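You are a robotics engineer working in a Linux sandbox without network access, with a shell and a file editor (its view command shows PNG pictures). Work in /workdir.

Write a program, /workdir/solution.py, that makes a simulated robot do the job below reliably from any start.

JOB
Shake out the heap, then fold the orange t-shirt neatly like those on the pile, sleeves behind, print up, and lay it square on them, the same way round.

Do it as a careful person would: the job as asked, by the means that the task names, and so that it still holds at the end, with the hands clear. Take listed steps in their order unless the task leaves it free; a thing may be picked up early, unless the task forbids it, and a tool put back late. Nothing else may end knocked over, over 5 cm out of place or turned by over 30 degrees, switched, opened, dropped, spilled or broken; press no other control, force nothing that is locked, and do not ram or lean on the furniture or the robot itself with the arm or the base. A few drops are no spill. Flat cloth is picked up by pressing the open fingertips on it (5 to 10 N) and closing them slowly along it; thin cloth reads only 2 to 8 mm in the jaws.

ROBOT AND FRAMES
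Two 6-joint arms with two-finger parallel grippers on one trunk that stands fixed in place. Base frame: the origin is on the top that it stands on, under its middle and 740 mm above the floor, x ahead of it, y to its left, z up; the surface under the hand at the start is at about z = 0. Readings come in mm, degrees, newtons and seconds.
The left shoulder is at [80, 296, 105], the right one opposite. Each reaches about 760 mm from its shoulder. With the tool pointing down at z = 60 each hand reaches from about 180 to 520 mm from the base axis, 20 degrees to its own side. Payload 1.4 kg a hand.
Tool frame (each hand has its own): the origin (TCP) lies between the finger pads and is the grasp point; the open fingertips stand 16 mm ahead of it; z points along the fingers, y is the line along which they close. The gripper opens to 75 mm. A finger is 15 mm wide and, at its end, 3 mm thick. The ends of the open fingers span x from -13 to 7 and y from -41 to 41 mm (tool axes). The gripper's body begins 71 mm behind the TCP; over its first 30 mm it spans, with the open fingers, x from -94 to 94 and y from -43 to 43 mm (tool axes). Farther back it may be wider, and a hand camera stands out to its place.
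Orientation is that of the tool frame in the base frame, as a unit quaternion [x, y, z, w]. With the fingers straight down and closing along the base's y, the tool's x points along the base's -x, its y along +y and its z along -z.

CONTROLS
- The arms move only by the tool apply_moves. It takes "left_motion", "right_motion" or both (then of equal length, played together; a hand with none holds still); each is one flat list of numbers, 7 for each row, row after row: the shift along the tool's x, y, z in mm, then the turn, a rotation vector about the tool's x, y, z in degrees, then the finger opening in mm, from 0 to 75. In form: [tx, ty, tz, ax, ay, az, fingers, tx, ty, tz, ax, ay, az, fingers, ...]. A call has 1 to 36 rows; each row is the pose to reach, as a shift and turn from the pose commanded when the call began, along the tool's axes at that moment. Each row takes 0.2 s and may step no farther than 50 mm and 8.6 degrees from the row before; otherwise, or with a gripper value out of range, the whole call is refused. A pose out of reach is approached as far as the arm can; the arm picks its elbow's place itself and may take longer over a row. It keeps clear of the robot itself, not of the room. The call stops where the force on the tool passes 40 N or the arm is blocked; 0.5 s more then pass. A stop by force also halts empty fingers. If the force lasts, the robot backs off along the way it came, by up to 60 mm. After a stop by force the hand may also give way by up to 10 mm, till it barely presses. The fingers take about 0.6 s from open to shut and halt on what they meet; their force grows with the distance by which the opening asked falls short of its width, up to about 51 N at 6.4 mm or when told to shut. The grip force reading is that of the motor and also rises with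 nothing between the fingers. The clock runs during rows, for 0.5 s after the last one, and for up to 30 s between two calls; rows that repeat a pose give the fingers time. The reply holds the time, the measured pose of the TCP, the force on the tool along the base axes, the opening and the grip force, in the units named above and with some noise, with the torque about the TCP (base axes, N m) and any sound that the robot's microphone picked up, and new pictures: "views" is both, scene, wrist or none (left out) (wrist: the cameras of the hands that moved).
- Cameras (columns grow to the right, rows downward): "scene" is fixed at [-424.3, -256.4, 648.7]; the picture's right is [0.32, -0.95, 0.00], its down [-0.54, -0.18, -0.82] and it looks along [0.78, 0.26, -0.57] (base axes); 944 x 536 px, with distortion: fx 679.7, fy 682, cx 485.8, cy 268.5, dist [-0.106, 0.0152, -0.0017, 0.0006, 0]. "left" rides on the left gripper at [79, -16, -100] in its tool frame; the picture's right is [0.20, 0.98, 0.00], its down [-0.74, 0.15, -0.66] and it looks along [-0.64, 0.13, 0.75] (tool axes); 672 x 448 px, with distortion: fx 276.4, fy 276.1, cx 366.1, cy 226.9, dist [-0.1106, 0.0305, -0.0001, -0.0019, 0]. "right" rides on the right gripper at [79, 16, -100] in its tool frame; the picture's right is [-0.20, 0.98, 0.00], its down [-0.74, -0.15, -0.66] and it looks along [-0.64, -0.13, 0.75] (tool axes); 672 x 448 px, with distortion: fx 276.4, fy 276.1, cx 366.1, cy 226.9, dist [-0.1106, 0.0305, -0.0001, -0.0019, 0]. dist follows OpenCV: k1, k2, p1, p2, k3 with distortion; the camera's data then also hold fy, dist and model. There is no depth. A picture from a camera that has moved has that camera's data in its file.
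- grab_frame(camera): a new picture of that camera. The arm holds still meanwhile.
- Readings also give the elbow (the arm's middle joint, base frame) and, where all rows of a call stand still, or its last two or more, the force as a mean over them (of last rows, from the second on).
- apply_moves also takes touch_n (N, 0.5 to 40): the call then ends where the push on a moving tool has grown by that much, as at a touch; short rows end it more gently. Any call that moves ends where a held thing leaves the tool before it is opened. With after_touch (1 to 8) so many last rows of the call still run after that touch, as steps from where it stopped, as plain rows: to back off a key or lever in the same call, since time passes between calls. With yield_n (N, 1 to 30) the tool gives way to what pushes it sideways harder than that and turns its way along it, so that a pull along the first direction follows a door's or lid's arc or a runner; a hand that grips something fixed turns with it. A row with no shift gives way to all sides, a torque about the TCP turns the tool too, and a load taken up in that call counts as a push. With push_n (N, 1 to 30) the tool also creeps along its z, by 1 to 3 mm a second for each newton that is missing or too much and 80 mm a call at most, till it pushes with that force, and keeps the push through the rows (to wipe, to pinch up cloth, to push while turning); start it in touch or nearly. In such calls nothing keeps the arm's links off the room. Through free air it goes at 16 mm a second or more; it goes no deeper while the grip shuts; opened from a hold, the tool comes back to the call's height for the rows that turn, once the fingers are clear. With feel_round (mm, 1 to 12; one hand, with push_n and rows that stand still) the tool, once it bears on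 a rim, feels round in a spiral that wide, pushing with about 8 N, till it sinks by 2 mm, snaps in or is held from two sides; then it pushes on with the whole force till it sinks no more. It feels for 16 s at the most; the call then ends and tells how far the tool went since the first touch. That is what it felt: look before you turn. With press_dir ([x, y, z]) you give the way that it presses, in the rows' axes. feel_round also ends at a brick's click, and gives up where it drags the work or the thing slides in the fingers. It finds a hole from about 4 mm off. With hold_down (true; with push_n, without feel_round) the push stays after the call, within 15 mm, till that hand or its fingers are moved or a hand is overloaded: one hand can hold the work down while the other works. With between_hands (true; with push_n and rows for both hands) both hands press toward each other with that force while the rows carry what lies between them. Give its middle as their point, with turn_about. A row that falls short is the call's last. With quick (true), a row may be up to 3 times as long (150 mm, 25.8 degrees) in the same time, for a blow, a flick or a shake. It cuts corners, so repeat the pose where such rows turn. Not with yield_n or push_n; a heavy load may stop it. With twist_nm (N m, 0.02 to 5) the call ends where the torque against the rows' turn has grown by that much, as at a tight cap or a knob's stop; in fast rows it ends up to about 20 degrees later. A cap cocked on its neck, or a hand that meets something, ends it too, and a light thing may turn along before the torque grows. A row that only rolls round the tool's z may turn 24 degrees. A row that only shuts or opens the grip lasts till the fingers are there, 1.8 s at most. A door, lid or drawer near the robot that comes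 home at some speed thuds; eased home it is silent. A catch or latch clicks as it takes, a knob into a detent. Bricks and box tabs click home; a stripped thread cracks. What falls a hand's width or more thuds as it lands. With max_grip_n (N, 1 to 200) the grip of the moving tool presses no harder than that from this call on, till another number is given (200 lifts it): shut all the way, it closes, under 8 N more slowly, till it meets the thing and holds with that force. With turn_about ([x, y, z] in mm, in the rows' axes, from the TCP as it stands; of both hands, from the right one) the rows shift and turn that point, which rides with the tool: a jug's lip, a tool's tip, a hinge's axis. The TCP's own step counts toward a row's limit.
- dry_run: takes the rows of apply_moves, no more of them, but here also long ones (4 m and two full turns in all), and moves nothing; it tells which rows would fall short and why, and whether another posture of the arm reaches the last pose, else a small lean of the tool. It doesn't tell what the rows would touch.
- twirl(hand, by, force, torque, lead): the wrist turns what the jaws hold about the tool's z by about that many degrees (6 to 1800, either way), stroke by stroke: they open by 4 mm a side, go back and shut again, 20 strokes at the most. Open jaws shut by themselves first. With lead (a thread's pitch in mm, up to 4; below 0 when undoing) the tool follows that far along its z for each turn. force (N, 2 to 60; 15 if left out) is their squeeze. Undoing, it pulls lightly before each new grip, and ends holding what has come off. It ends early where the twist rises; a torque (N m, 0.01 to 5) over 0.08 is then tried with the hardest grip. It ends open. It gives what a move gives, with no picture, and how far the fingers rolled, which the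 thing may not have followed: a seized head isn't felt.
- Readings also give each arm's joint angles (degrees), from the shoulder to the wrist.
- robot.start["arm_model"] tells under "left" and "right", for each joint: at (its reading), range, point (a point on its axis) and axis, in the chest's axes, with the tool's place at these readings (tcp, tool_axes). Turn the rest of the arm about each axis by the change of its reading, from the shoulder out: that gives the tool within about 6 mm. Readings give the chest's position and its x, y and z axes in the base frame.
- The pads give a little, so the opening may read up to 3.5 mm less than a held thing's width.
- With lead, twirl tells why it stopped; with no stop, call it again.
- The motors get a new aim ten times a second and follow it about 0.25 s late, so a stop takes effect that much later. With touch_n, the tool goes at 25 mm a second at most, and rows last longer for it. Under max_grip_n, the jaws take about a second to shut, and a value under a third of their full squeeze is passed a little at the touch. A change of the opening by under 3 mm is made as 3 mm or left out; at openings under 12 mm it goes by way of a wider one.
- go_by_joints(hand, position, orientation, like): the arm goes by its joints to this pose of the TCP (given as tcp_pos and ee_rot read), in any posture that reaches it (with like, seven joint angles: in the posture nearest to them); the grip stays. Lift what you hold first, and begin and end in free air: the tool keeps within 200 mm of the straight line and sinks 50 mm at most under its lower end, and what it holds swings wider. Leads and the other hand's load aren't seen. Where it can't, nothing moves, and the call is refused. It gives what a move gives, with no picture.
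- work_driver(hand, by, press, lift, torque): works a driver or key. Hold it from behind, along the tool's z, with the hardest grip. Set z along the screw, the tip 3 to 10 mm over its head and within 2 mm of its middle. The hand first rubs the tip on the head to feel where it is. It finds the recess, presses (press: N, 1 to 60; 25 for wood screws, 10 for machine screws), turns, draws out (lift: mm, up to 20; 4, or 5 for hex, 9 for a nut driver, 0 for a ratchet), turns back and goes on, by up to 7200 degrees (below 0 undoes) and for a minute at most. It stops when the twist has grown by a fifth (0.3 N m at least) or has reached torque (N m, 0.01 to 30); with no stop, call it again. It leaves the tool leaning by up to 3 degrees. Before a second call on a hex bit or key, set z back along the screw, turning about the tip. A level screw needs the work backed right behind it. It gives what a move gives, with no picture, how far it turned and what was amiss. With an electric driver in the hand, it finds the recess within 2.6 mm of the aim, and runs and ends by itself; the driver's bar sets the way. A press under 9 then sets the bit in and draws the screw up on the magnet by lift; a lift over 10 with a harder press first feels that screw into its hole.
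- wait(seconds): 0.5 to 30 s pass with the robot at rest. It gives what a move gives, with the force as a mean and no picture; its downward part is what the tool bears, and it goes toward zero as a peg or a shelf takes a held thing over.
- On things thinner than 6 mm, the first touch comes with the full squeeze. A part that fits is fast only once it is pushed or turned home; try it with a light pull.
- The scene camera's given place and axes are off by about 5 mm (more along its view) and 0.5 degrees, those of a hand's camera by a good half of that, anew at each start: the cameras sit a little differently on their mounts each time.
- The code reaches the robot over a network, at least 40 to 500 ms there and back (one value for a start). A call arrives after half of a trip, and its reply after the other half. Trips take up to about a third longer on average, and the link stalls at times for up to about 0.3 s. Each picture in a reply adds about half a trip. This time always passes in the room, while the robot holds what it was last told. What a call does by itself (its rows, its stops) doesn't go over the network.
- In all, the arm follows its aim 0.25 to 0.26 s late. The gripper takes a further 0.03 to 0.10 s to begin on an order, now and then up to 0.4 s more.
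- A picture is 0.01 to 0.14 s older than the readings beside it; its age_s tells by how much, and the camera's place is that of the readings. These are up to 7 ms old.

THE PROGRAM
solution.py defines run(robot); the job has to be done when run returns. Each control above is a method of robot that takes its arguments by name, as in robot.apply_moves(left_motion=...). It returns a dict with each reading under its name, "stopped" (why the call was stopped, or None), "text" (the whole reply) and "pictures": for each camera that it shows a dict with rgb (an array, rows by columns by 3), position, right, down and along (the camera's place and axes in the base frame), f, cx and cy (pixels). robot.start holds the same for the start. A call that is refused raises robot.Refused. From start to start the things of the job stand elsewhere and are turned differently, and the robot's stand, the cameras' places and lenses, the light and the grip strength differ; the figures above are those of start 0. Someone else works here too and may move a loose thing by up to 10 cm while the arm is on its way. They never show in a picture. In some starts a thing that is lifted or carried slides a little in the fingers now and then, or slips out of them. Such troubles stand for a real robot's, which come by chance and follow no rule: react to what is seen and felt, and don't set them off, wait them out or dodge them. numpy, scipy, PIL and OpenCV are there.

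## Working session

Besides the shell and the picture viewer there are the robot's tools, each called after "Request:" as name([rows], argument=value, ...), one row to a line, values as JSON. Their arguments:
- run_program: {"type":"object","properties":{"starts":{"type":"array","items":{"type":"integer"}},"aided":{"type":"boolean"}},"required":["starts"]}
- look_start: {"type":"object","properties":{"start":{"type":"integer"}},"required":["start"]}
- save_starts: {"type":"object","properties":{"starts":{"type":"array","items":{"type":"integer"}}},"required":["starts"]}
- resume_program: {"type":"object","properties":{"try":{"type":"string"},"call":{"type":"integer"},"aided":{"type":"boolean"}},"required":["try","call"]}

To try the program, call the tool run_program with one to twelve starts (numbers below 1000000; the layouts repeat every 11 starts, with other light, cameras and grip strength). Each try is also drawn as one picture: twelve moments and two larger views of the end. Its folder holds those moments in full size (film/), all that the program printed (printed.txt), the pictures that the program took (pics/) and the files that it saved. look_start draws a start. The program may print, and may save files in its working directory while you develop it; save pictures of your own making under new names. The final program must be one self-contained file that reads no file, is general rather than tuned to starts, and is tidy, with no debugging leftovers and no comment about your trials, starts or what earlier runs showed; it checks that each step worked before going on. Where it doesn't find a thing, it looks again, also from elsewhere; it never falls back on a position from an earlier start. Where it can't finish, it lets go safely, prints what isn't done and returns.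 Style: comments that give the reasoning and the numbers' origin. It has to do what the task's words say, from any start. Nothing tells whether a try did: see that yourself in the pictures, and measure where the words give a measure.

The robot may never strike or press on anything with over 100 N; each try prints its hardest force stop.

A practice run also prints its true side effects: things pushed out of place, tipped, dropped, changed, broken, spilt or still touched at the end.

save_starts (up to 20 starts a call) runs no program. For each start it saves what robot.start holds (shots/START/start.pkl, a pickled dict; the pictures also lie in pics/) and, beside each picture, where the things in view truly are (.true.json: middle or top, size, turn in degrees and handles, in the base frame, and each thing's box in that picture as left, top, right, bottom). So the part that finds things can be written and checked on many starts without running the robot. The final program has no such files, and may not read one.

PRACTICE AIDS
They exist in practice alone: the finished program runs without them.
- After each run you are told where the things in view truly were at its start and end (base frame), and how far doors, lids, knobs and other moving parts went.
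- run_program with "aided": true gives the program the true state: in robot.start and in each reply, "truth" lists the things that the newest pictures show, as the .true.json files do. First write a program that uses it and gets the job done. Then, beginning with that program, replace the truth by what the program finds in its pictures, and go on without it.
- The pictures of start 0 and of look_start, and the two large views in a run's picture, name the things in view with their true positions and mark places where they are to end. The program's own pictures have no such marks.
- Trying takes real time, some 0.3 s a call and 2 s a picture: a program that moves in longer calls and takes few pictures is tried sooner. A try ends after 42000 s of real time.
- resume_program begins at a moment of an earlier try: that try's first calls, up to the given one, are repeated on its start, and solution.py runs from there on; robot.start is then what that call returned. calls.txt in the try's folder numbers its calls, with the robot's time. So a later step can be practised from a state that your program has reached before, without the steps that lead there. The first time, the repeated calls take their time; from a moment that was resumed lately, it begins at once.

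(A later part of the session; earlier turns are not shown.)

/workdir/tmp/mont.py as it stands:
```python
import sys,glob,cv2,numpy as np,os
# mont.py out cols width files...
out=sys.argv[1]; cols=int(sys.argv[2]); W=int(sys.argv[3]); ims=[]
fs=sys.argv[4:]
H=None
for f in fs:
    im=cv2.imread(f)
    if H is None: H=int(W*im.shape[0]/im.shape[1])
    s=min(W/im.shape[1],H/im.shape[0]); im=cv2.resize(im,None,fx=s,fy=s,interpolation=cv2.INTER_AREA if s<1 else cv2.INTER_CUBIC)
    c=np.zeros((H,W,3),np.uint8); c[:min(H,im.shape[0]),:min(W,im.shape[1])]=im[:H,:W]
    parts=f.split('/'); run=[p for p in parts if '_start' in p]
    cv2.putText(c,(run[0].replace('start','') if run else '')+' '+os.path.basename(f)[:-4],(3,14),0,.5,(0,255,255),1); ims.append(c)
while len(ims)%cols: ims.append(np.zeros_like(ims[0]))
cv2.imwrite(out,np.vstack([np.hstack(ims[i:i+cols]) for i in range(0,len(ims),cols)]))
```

```bash
cd /workdir; python3 tmp/mont.py tmp/m.jpg 3 640 runs/022_start5/v0{1_side98,2_fold1,3_strip}.jpg runs/017_start5/v0{3_side-84,4_fold1,5_strip}.jpg runs/029_start26/v0{7_strip,8_fold1,9_strip}.jpg; grep -h -A0 "^strip" runs/01[67]_start*/log.txt | cut -c1-150
```

```text
strip half 80 length 391 misfit 2.0 [230. 234. 217. 220. 222.]
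--
strip half 84 length 388 misfit 3.0 [148. 144. 154. 159. 161.]
--
strip half 81 length 390 misfit 2.0 [215. 214. 222. 224. 219.]
--
strip half 73 length 384 misfit 2.2 [204. 191. 175. 183. 187.]
--
strip half 82 length 393 misfit 1.5 [223. 230. 223. 224. 224.]
--
strip half 89 length 387 misfit 1.5 [169. 150. 152. 159. 162.]
--
strip half 85 length 386 misfit 2.6 [215. 227. 217. 222. 226.]
--
strip half 84 length 382 misfit 2.9 [182. 184. 169. 163. 156.]
--
strip half 84 length 392 misfit 1.5 [196. 253. 217. 216. 214.]
--
strip half 81 length 387 misfit 1.8 [162. 174. 180. 184. 180.]
--
strip half 103 length 382 misfit 1.5 way -9 bow 3.2 [298. 301. 278. 246. 257. 262.] print 3532.0 125.27541716001971
--
strip half 115 length 377 misfit 1.1 way -1 bow 3.2 [194. 193. 191. 191. 189. 198.] print 3072.0 129.25999521237475
--
strip half 126 length 376 misfit 1.2 way 4 bow 2.8 [251. 291. 288. 251. 245. 236.] print 3768.0 125.21671789517421
--
strip half 127 length 375 misfit 2.0 way 2 bow 2.6 [179. 178. 178. 181. 181. 188.] print 4744.0 124.80023343679275
--
strip half 124 length 376 misfit 2.1 way 9 bow 1.8 [281. 277. 259. 253. 241. 231.] print 4036.0 131.95159062989498
--
strip half 127 length 374 misfit 2.3 way 8 bow 4.5 [189. 195. 197. 198. 192. 188.] print 5108.0 130.46147337049004
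--
strip half 102 length 371 misfit 3.6 way 2 bow 5.4 [266. 309. 292. 229. 240. 234.] print 4076.0 103.03614959725279
--
strip half 118 length 380 misfit 3.3 way 7 bow 4.5 [183. 174. 162. 158. 166. 165.] print 4064.0 100.45750860132492
--
strip half 95 length 389 misfit 1.2 way -1 bow 1.9 [224. 293. 267. 240. 243. 244.] print 4184.0 94.54475734910838
--
strip half 101 length 385 misfit 1.3 way 0 bow 2.6 [176. 178. 179. 182. 186. 187.] print 4308.0 96.05385981194613
--
strip half 100 length 367 misfit 3.1 way -5 bow 13.6 [288. 312. 292. 259. 256. 240.] print 3464.0 119.70259416423056
--
strip half 104 length 380 misfit 1.8 way -7 bow 10.4 [183. 185. 184. 191. 200. 202.] print 3956.0 119.10098479103098
--
strip half 105 length 381 misfit 3.3 way 1 bow 6.3 [284. 288. 255. 262. 264. 268.] print 3524.0 117.6119354597037
--
strip half 111 length 388 misfit 1.3 way -2 bow 7.7 [182. 183. 182. 184. 182. 176.] print 4332.0 119.8925166963732
--
strip half 114 length 388 misfit 1.3 way 2 bow 3.6 [283. 274. 287. 254. 258. 256.] print 3552.0 121.36763960617812
--
strip half 114 length 385 misfit 1.6 way 1 bow 3.2 [180. 178. 176. 177. 174. 177.] print 4276.0 122.42684463504469
```

View /workdir/tmp/m.jpg

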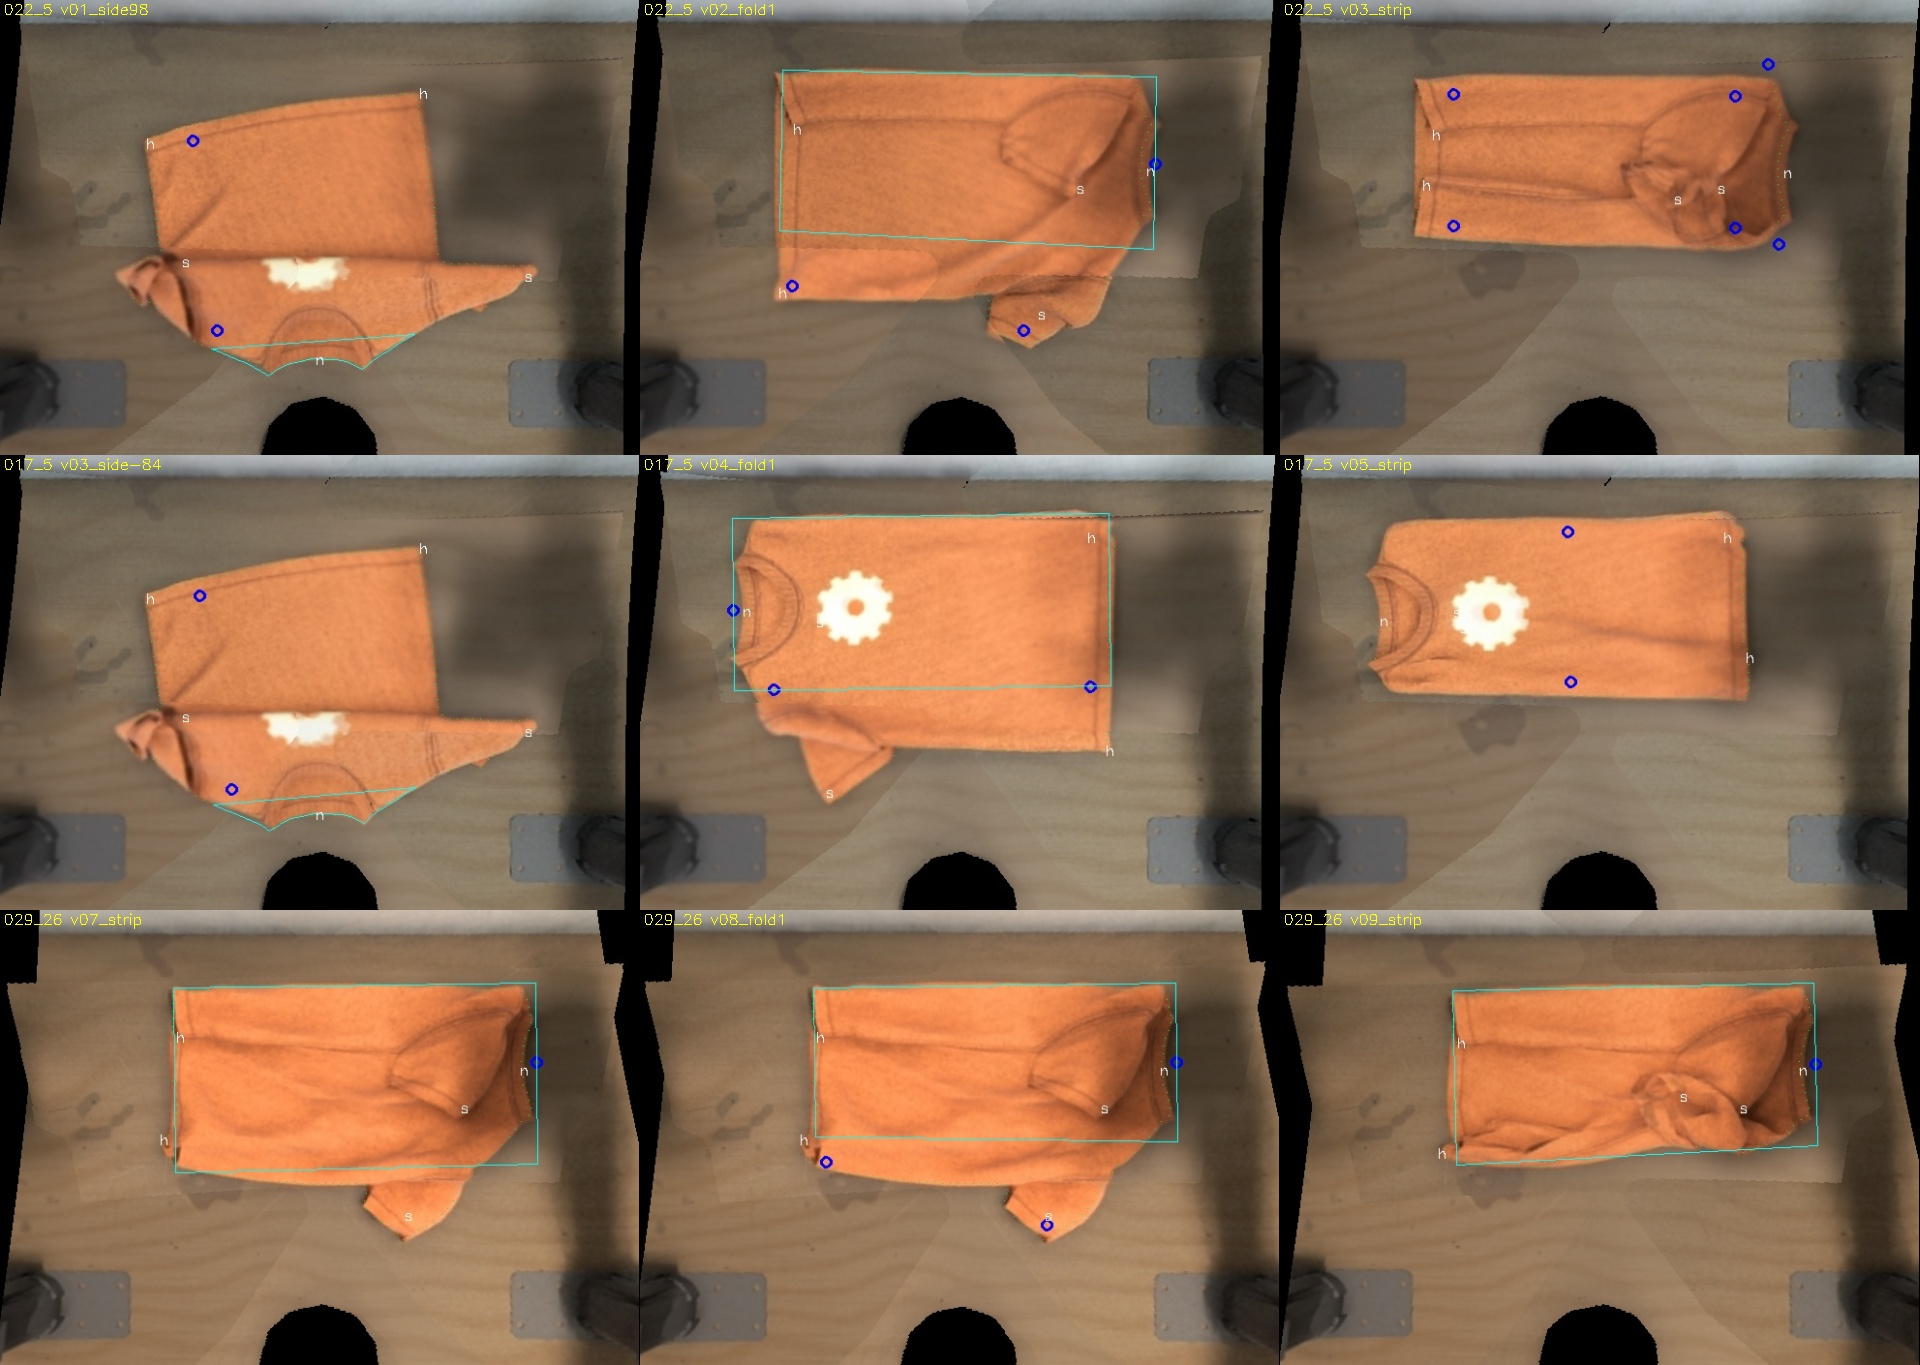

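```bash
cd /workdir; ls; ls src dev runs | head -150; wc -l src/*
```

```text
__pycache__
dev
pics
runs
shots
solution.py
src
src_v1
start0
tmp
dev:
base.py
common.py
e1.py
e10.py
e11.py
e12.py
e13.py
e14.py
e15.py
e16.py
e17.py
e18.py
e19.py
e2.py
e20.py
e3.py
e4.py
e5.py
e6.py
e7.py
e8.py
e9.py
harness.py
lib0.py
lib1.py
mk.sh
none.py
state
state017
state018

runs:
002_start12
003_start0
004_start0
004_start2
004_start5
004_start6
005_start0
005_start2
005_start3
005_start4
005_start5
005_start6
005_start7
005_start8
008_start0
008_start10
008_start11
008_start13
008_start15
008_start2
008_start3
008_start5
008_start6
008_start7
008_start8
008_start9
009_start0
009_start2
009_start3
009_start5
010_start0
010_start10
010_start11
010_start13
010_start15
010_start2
010_start3
010_start5
010_start6
010_start7
010_start8
010_start9
011_start0
011_start2
011_start3
011_start5
012_start0
012_start10
012_start11
012_start13
012_start15
012_start2
012_start3
012_start5
012_start6
012_start7
012_start8
012_start9
013_start0
013_start10
013_start11
013_start13
013_start15
013_start2
013_start3
013_start5
013_start6
013_start7
013_start8
013_start9
014_start5
015_start7
016_start0
016_start10
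016_start11
016_start13
016_start15
016_start2
016_start3
016_start5
016_start6
016_start7
016_start8
016_start9
017_start0
017_start10
017_start11
017_start13
017_start15
017_start2
017_start3
017_start5
017_start6
017_start7
017_start8
017_start9
018_start0
018_start1
018_start10
018_start2
018_start26
018_start3
018_start4
018_start5
018_start6
018_start7
018_start8
018_start9
019_start5
020_start5
021_start5
022_start5
023_start5
024_start5
025_start5
026_start5
027_start5
  320 src/a_motion.py
  211 src/b_vision.py
  183 src/c_look.py
  367 src/d_hands.py
  219 src/e_spread.py
  164 src/f_pile.py
  176 src/g_fold.py
  130 src/h_job.py
 1770 total
```

```bash
cd /workdir; cat src/a_motion.py
```

```text
import itertools

import cv2
import numpy as np
from scipy import ndimage
from scipy.spatial.transform import Rotation

HANDS = ("left", "right")
OTHER = {"left": "right", "right": "left"}
SIDE = {"left": 1.0, "right": -1.0}          # sign of the arm's y
JOINTS = [0, 1, 3, 4, 5, 6]                  # the third of the seven readings is a dummy
TIP = np.array([-3.0, 0.0, 16.0])            # middle of the fingertips' ends, tool frame
OPEN = 75.0
ROW_MM, ROW_DEG = 48.0, 8.3                  # just inside a row's limits of 50 mm and 8.6 degrees


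class Trouble(Exception):
    """A step did not work; the message says what was seen or felt."""


class Missed(Trouble):
    """A pinch took no cloth, and everything lies as it did."""


# ---------------------------------------------------------------- geometry

def unit(v):
    v = np.asarray(v, float)
    return v / (np.linalg.norm(v, axis=-1, keepdims=True) + 1e-12)


def heading(v):
    return float(np.degrees(np.arctan2(v[1], v[0])))


def direction(degrees):
    return np.array([np.cos(np.radians(degrees)), np.sin(np.radians(degrees))])


def wrap(degrees):
    return (degrees + 180.0) % 360.0 - 180.0


def turn(rotvec_degrees):
    return Rotation.from_rotvec(np.radians(rotvec_degrees)).as_matrix()


def turn_between(a, b):
    """Rotation vector (degrees, in a's axes) that takes orientation a to b."""
    return np.degrees(Rotation.from_matrix(a.T @ b).as_rotvec())


def tool(yaw, lean=0.0):
    """Fingers down, closing square to the heading `yaw` and leaning to point that way."""
    return turn([0, 0, yaw]) @ turn([0, 180.0 - lean, 0])


def tilted(out, tilt):
    """Fingers down and closing along `out`, with the gripper's body leaning that way."""
    return turn(tilt * np.cross([0, 0, 1], xyz(out, 0))) @ tool(heading(out) - 90)


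def xyz(xy, z):
    return np.array([xy[0], xy[1], z], float)


# ---------------------------------------------------------------- one arm

class Room:
    """The bounds of the free space over the table, and the robot's fixed parts as balls."""

    def __init__(self):
        self.far, self.left, self.right = 435.0, 440.0, -420.0      # cautious, until measured
        mast = [[0, 0, 30, 55], [0, 0, 90, 40], [-25, 0, 170, 30], [-50, 0, 250, 30]]
        # Shoulders and foot plates, with the 30 mm that the robot itself keeps from them.
        bases = [[60, side * y, z, r] for side in (1, -1) for y, z, r in ((300, 97, 78), (228, 0, 72), (372, 0, 72))]
        self.fixed = np.array(mast + bases, float)
        self.caution = 0.0              # more clearance, for a move that is tried again


class Arm:
    """Kinematics of one arm, both as the motors read it and as it truly stands."""

    # Balls that cover the hand, tool frame: x, y, z, radius (from the gripper's stated spans).
    HAND = np.array([[-45, 0, -160, 38], [-45, 0, -115, 40], [-70, 32, -72, 24], [-70, -32, -72, 24],
                     [-15, 25, -62, 26], [-15, -25, -62, 26], [30, 0, -110, 16], [85, 0, -105, 16],
                     [-3, 22, -14, 20], [-3, -22, -14, 20]], float)

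    def __init__(self, name, start, room):
        model, chest = start["arm_model"][name], np.array(start["chest position"])
        self.name, self.room = name, room
        self.zero = np.array(model["at"])[JOINTS]
        self.limits = np.array(model["range"])[JOINTS] + [2.0, -2.0]
        self.limits[2, 0] = 25.0            # the arm is straight at 12 degrees, and rows can't be followed near there
        axes = unit(np.array(model["axis"])[JOINTS])
        self.cross = np.cross(np.eye(3), axes[:, None])
        self.axes, self.points = axes, np.array(model["point"])[JOINTS] + chest
        self.base = self.points[0, :2]
        self.tcp = np.array(model["tcp"]) + chest
        self.axes0 = Rotation.from_matrix(np.array(model["tool_axes"]).T).as_matrix()
        _, shoulder, elbow, wrist, motor, _ = self.points
        ahead = axes[4] * np.sign((motor - wrist) @ axes[4])
        hump = 55 * unit(np.cross(wrist - elbow, axes[2]))     # the forearm starts off the elbow's axis
        balls = [(1, shoulder + f * (elbow - shoulder), 40) for f in (0.25, 0.5, 0.75, 1.0)]
        balls += [(2, elbow + f * (wrist - elbow) + (1 - f) * hump, 40) for f in (0, 0.25, 0.5, 0.75, 1)]
        balls += [(3, motor + 25 * ahead, 42)]
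        balls += [(5, self.tcp + self.axes0 @ b[:3], b[3]) for b in self.HAND]
        self.link, self.centres, self.radii = (np.array(v) for v in zip(*balls))
        # What the calibration finds: joint offsets, a shift, and how the camera sits on its mount.
        self.offset, self.shift = np.zeros(6), np.zeros(3)
        self.mount_turn, self.mount_shift = np.zeros(3), np.zeros(3)
        lens = start["pictures"][name]
        place, axes_now = np.array(start[name + "_tcp_pos"]), Rotation.from_quat(start[name + "_ee_rot"]).as_matrix()
        self.lens_at = axes_now.T @ (lens["position"] - place)
        self.lens_axes = axes_now.T @ np.stack([lens["right"], lens["down"], lens["along"]], 1)
        self.q, self.grip = self.zero.copy(), OPEN         # as commanded
        self.commanded = (place, axes_now)

    def links(self, q):
        """Each link's turn and shift away from the start posture, for rows of joint readings."""
        angle = np.radians(np.atleast_2d(q) - self.zero)[..., None, None]
        own = np.eye(3) + np.sin(angle) * self.cross + (1 - np.cos(angle)) * (self.cross @ self.cross)
        slip = self.points - (own @ self.points[..., None])[..., 0]
        turns, shifts = [own[:, 0]], [slip[:, 0]]
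        for i in range(1, 6):
            shifts.append(shifts[-1] + (turns[-1] @ slip[:, i, :, None])[..., 0])
            turns.append(turns[-1] @ own[:, i])
        return np.stack(turns, 1), np.stack(shifts, 1)

    def read_pose(self, q, shift=0.0):
        """TCP, tool axes and the balls' centres, where the robot believes them to be."""
        turns, shifts = self.links(q)
        shifts = shifts + shift
        balls = (turns[:, self.link] @ self.centres[..., None])[..., 0] + shifts[:, self.link]
        return turns[:, 5] @ self.tcp + shifts[:, 5], turns[:, 5] @ self.axes0, balls

    def true_pose(self, q):
        return self.read_pose(q + self.offset, self.shift)

    def tip(self, q=None):
        tcp, axes, _ = self.true_pose(self.q if q is None else q)
        return tcp[0] + axes[0] @ TIP

    def orientation(self, q=None):
        return self.true_pose(self.q if q is None else q)[1][0]

    def lens(self, tcp, axes):
        return tcp + axes @ (self.lens_at + self.mount_shift), axes @ turn(self.mount_turn) @ self.lens_axes

    def balls(self, q=None):
        return np.c_[self.true_pose(self.q if q is None else q)[2][0], self.radii]

    def crowding(self, q, balls, read, others):
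        """By how many mm (or degrees) each clearance is missed.

        The room meets the true `balls`; the robot guards itself by those it has `read`, and `others`."""
        room, r, n = self.room, self.radii, len(balls)
        hand, hand_r = read[:, -len(self.HAND):], self.HAND[:, 3]
        # The elbow swings out behind the table, where the walls have door frames and ledges: more room there.
        aside = r + np.where(self.link < 3, 45, 15) + 0.6 * np.maximum(-80 - balls[..., 0], 0)
        gaps = [room.far - 12 - r - balls[..., 0], room.left - aside - balls[..., 1],
                balls[..., 1] - aside - room.right, (balls[..., 2] - r - 4)[:, :-2],
                6 * (q - self.limits[:, 0]) - room.caution, 6 * (self.limits[:, 1] - q) - room.caution]
        # The margins are those at which dry_run stops objecting, plus a few millimetres.
        for mine, mine_r, theirs, their_r, margin in (
                (read[:, 4:], r[4:], others, r, 31),
                (hand, hand_r, room.fixed[None, :, :3], room.fixed[:, 3], 14),
                (hand, hand_r, read[:, :4], r[:4], 22)):
            apart = np.linalg.norm(mine[:, :, None] - theirs[:, None], axis=-1)
            gaps.append((apart - mine_r[:, None] - their_r - margin - room.caution).min(2).reshape(n, -1))
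        return np.maximum(-np.hstack(gaps), 0)


def reach(tip, axes, firm=(0.6, 0.2, 0.4), exact=3.0):
    """Task: the fingertips at `tip`. The orientation gives way, most easily about the closing line."""
    def task(tcp, now):
        return np.hstack([exact * (tcp + now @ TIP - tip), turn_between(axes, now) * firm])
    return task


# ---------------------------------------------------------------- both arms

class Mover:
    """Plans paths in joint space and plays them as rows."""

    def __init__(self, robot):
        self.robot, self.reply, self.room = robot, robot.start, Room()
        self.arms = {h: Arm(h, robot.start, self.room) for h in HANDS}
        self.adrift = set(HANDS)
        self.anchor()

    def joints(self, h):
        return np.array(self.reply[h + "_joint angles"])[JOINTS]

    def take_reading(self, h):
        self.arms[h].q = self.joints(h)
        self.arms[h].commanded = (np.array(self.reply[h + "_tcp_pos"]), Rotation.from_quat(self.reply[h + "_ee_rot"]).as_matrix())

    def anchor(self):
        """Rows count from the commanded pose, which can't be read: where it is in doubt, command the present one."""
        for h in sorted(self.adrift):
            self.take_reading(h)
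            try:
                self.reply = self.robot.go_by_joints(hand=h, position=list(self.reply[h + "_tcp_pos"]),
                                                     orientation=list(self.reply[h + "_ee_rot"]),
                                                     like=list(self.reply[h + "_joint angles"]))
                self.adrift.remove(h)
            except self.robot.Refused:
                pass            # the measured pose is then the best guess, good to some millimetres

    def solve(self, tasks, near, steps=40):
        """Postures near `near` that best meet each hand's task(tcp, axes) = 0 and keep their clearances.

        A hand without a task stays as it is. Returns the postures and the cost that remains."""
        hands, n = list(tasks), 6 * len(tasks)
        probe = np.vstack([np.zeros(n), 0.02 * np.eye(n)])
        still = {h: self.arms[h].read_pose(near[h])[2] for h in HANDS if h not in tasks}
        q, best, damping = np.concatenate([near[h] for h in hands]), None, 0.02
        for _ in range(steps):
            tried = dict(zip(hands, np.split(q + probe, len(hands), 1)))
            poses = {h: self.arms[h].true_pose(tried[h]) for h in hands}
            read = {**still, **{h: self.arms[h].read_pose(tried[h])[2] for h in hands}}
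            miss = np.hstack([tasks[h](*poses[h][:2]) for h in hands]
                             + [3 * self.arms[h].crowding(tried[h], poses[h][2], read[h], read[OTHER[h]]) for h in hands])
            cost = miss[0] @ miss[0]
            if best is None or cost < best[1]:
                settled = best is not None and best[1] - cost < 1e-3 * cost + 0.01
                best, damping = (q, cost, miss), damping / 3
                if settled:
                    break
            else:
                damping = 6 * damping + 0.05
            slope = (best[2][1:] - best[2][0]) / 0.02
            step = np.linalg.solve(slope @ slope.T + damping * np.eye(n), -slope @ best[2][0])
            q = best[0] + step * min(1.0, 25.0 / (np.abs(step).max() + 1e-9))
        return {**near, **dict(zip(hands, np.split(best[0], len(hands))))}, best[1]

    def postures(self, aims, near):
        """Postures for {hand: (tip, axes)}."""
        return self.solve({h: reach(*aim) for h, aim in aims.items()}, near)[0]

    def stretch_of(self, h, a, b):
        """The share of one row's limit that the step between two postures takes."""
        tcp, axes, _ = self.arms[h].read_pose(np.array([a, b]))
        return max(np.linalg.norm(tcp[1] - tcp[0]) / ROW_MM, np.linalg.norm(turn_between(*axes)) / ROW_DEG)

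    def leg(self, a, b, hands, straight, pace, rows):
        """Postures, one a row, from a to b; the fingertips go straight, or as the joints take them."""
        def blend(f):
            return {h: a[h] + f * (b[h] - a[h]) for h in HANDS}

        quarters = [blend(f) for f in np.linspace(0, 1, 5)]
        length = max(sum(self.stretch_of(h, u[h], v[h]) for u, v in zip(quarters, quarters[1:])) for h in hands)
        n = max(rows, int(np.ceil(1.05 * length / pace)))
        path = [a]
        for k in range(1, n):
            f, guide, tasks = k / n, blend(k / n), {}
            for h in hands:
                arm = self.arms[h]
                tip = (1 - f) * arm.tip(a[h]) + f * arm.tip(b[h]) if straight else arm.tip(guide[h])
                tasks[h] = reach(tip, arm.orientation(guide[h]), (0.5, 0.5, 0.5), 3.0 if straight else 0.3)
            path.append(self.solve(tasks, {h: path[-1][h] + (b[h] - a[h]) / n for h in HANDS}, 8)[0])
        return path[1:] + [b]

    def move(self, *steps, pace=1.0, **options):
        """Plays steps in one go. A step holds for each moving hand (tip, axes) or a joint posture.

        It may also hold "grip" (one opening, or one a hand), "rows" (at least so many) and "pace"
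        (share of the greatest speed). Returns None, or why the robot stopped short."""
        hands = [h for h in HANDS if any(h in s or h in np.atleast_1d(s.get("hold", ())) for s in steps)]
        q = {h: self.arms[h].q for h in HANDS}
        grip = {h: self.arms[h].grip for h in HANDS}
        limit = 3.0 if options.get("quick") else 1.0
        rows = []
        for step in steps:
            aims = {h: step[h] for h in hands if isinstance(step.get(h), tuple)}
            given = {h: np.asarray(step[h], float) for h in hands if h in step and h not in aims}
            if self.room.caution:
                aims.update({h: (self.arms[h].tip(given[h]), self.arms[h].orientation(given[h])) for h in given})
            goal = self.postures(aims, {**q, **given}) if aims else {**q, **given}
            path = self.leg(q, goal, hands, step.get("straight", not given), limit * step.get("pace", pace),
                            step.get("rows", 1))
            want = step.get("grip", {})
            want = {**grip, **(want if isinstance(want, dict) else dict.fromkeys(hands, want))}
            for k, there in enumerate(path, 1):
                parts = next(n for n in itertools.count(1) if all(
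                    self.stretch_of(h, *pair) < limit for h in hands
                    for pair in itertools.pairwise(np.linspace(q[h], there[h], n + 1))))
                for part in range(1, parts + 1):
                    f = (k - 1 + part / parts) / len(path)
                    rows.append({h: (q[h] + part / parts * (there[h] - q[h]), grip[h] + f * (want[h] - grip[h]))
                                 for h in hands})
                q = there
            grip = want
        for first in range(0, len(rows), 36):
            why = self.play(rows[first:first + 36], options)
            if why:
                return why
        return None

    def play(self, rows, options):
        motions, poses = {}, {}
        for h in rows[0]:
            place, axes = self.arms[h].commanded
            poses[h] = self.arms[h].read_pose(np.array([row[h][0] for row in rows]))
            table = np.c_[(poses[h][0] - place) @ axes, turn_between(axes, poses[h][1]), [row[h][1] for row in rows]]
            motions[h + "_motion"] = table.ravel().tolist()
        self.reply = self.robot.apply_moves(**motions, **options)
        why = self.reply["stopped"] or ("out of reach" if "out of reach" in self.reply["text"] else None)
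        for h in rows[0]:
            arm = self.arms[h]
            arm.q, arm.grip = rows[-1][h]
            arm.commanded = (poses[h][0][-1], poses[h][1][-1])
            if why:
                # The command was cut off near where the hand stands; the next anchor makes that exact.
                self.take_reading(h)
                self.adrift.add(h)
                if arm.grip > 0 or self.reply[h + "_opening"] > 15:
                    arm.grip = float(np.clip(self.reply[h + "_opening"], 0, OPEN))
        return why
```

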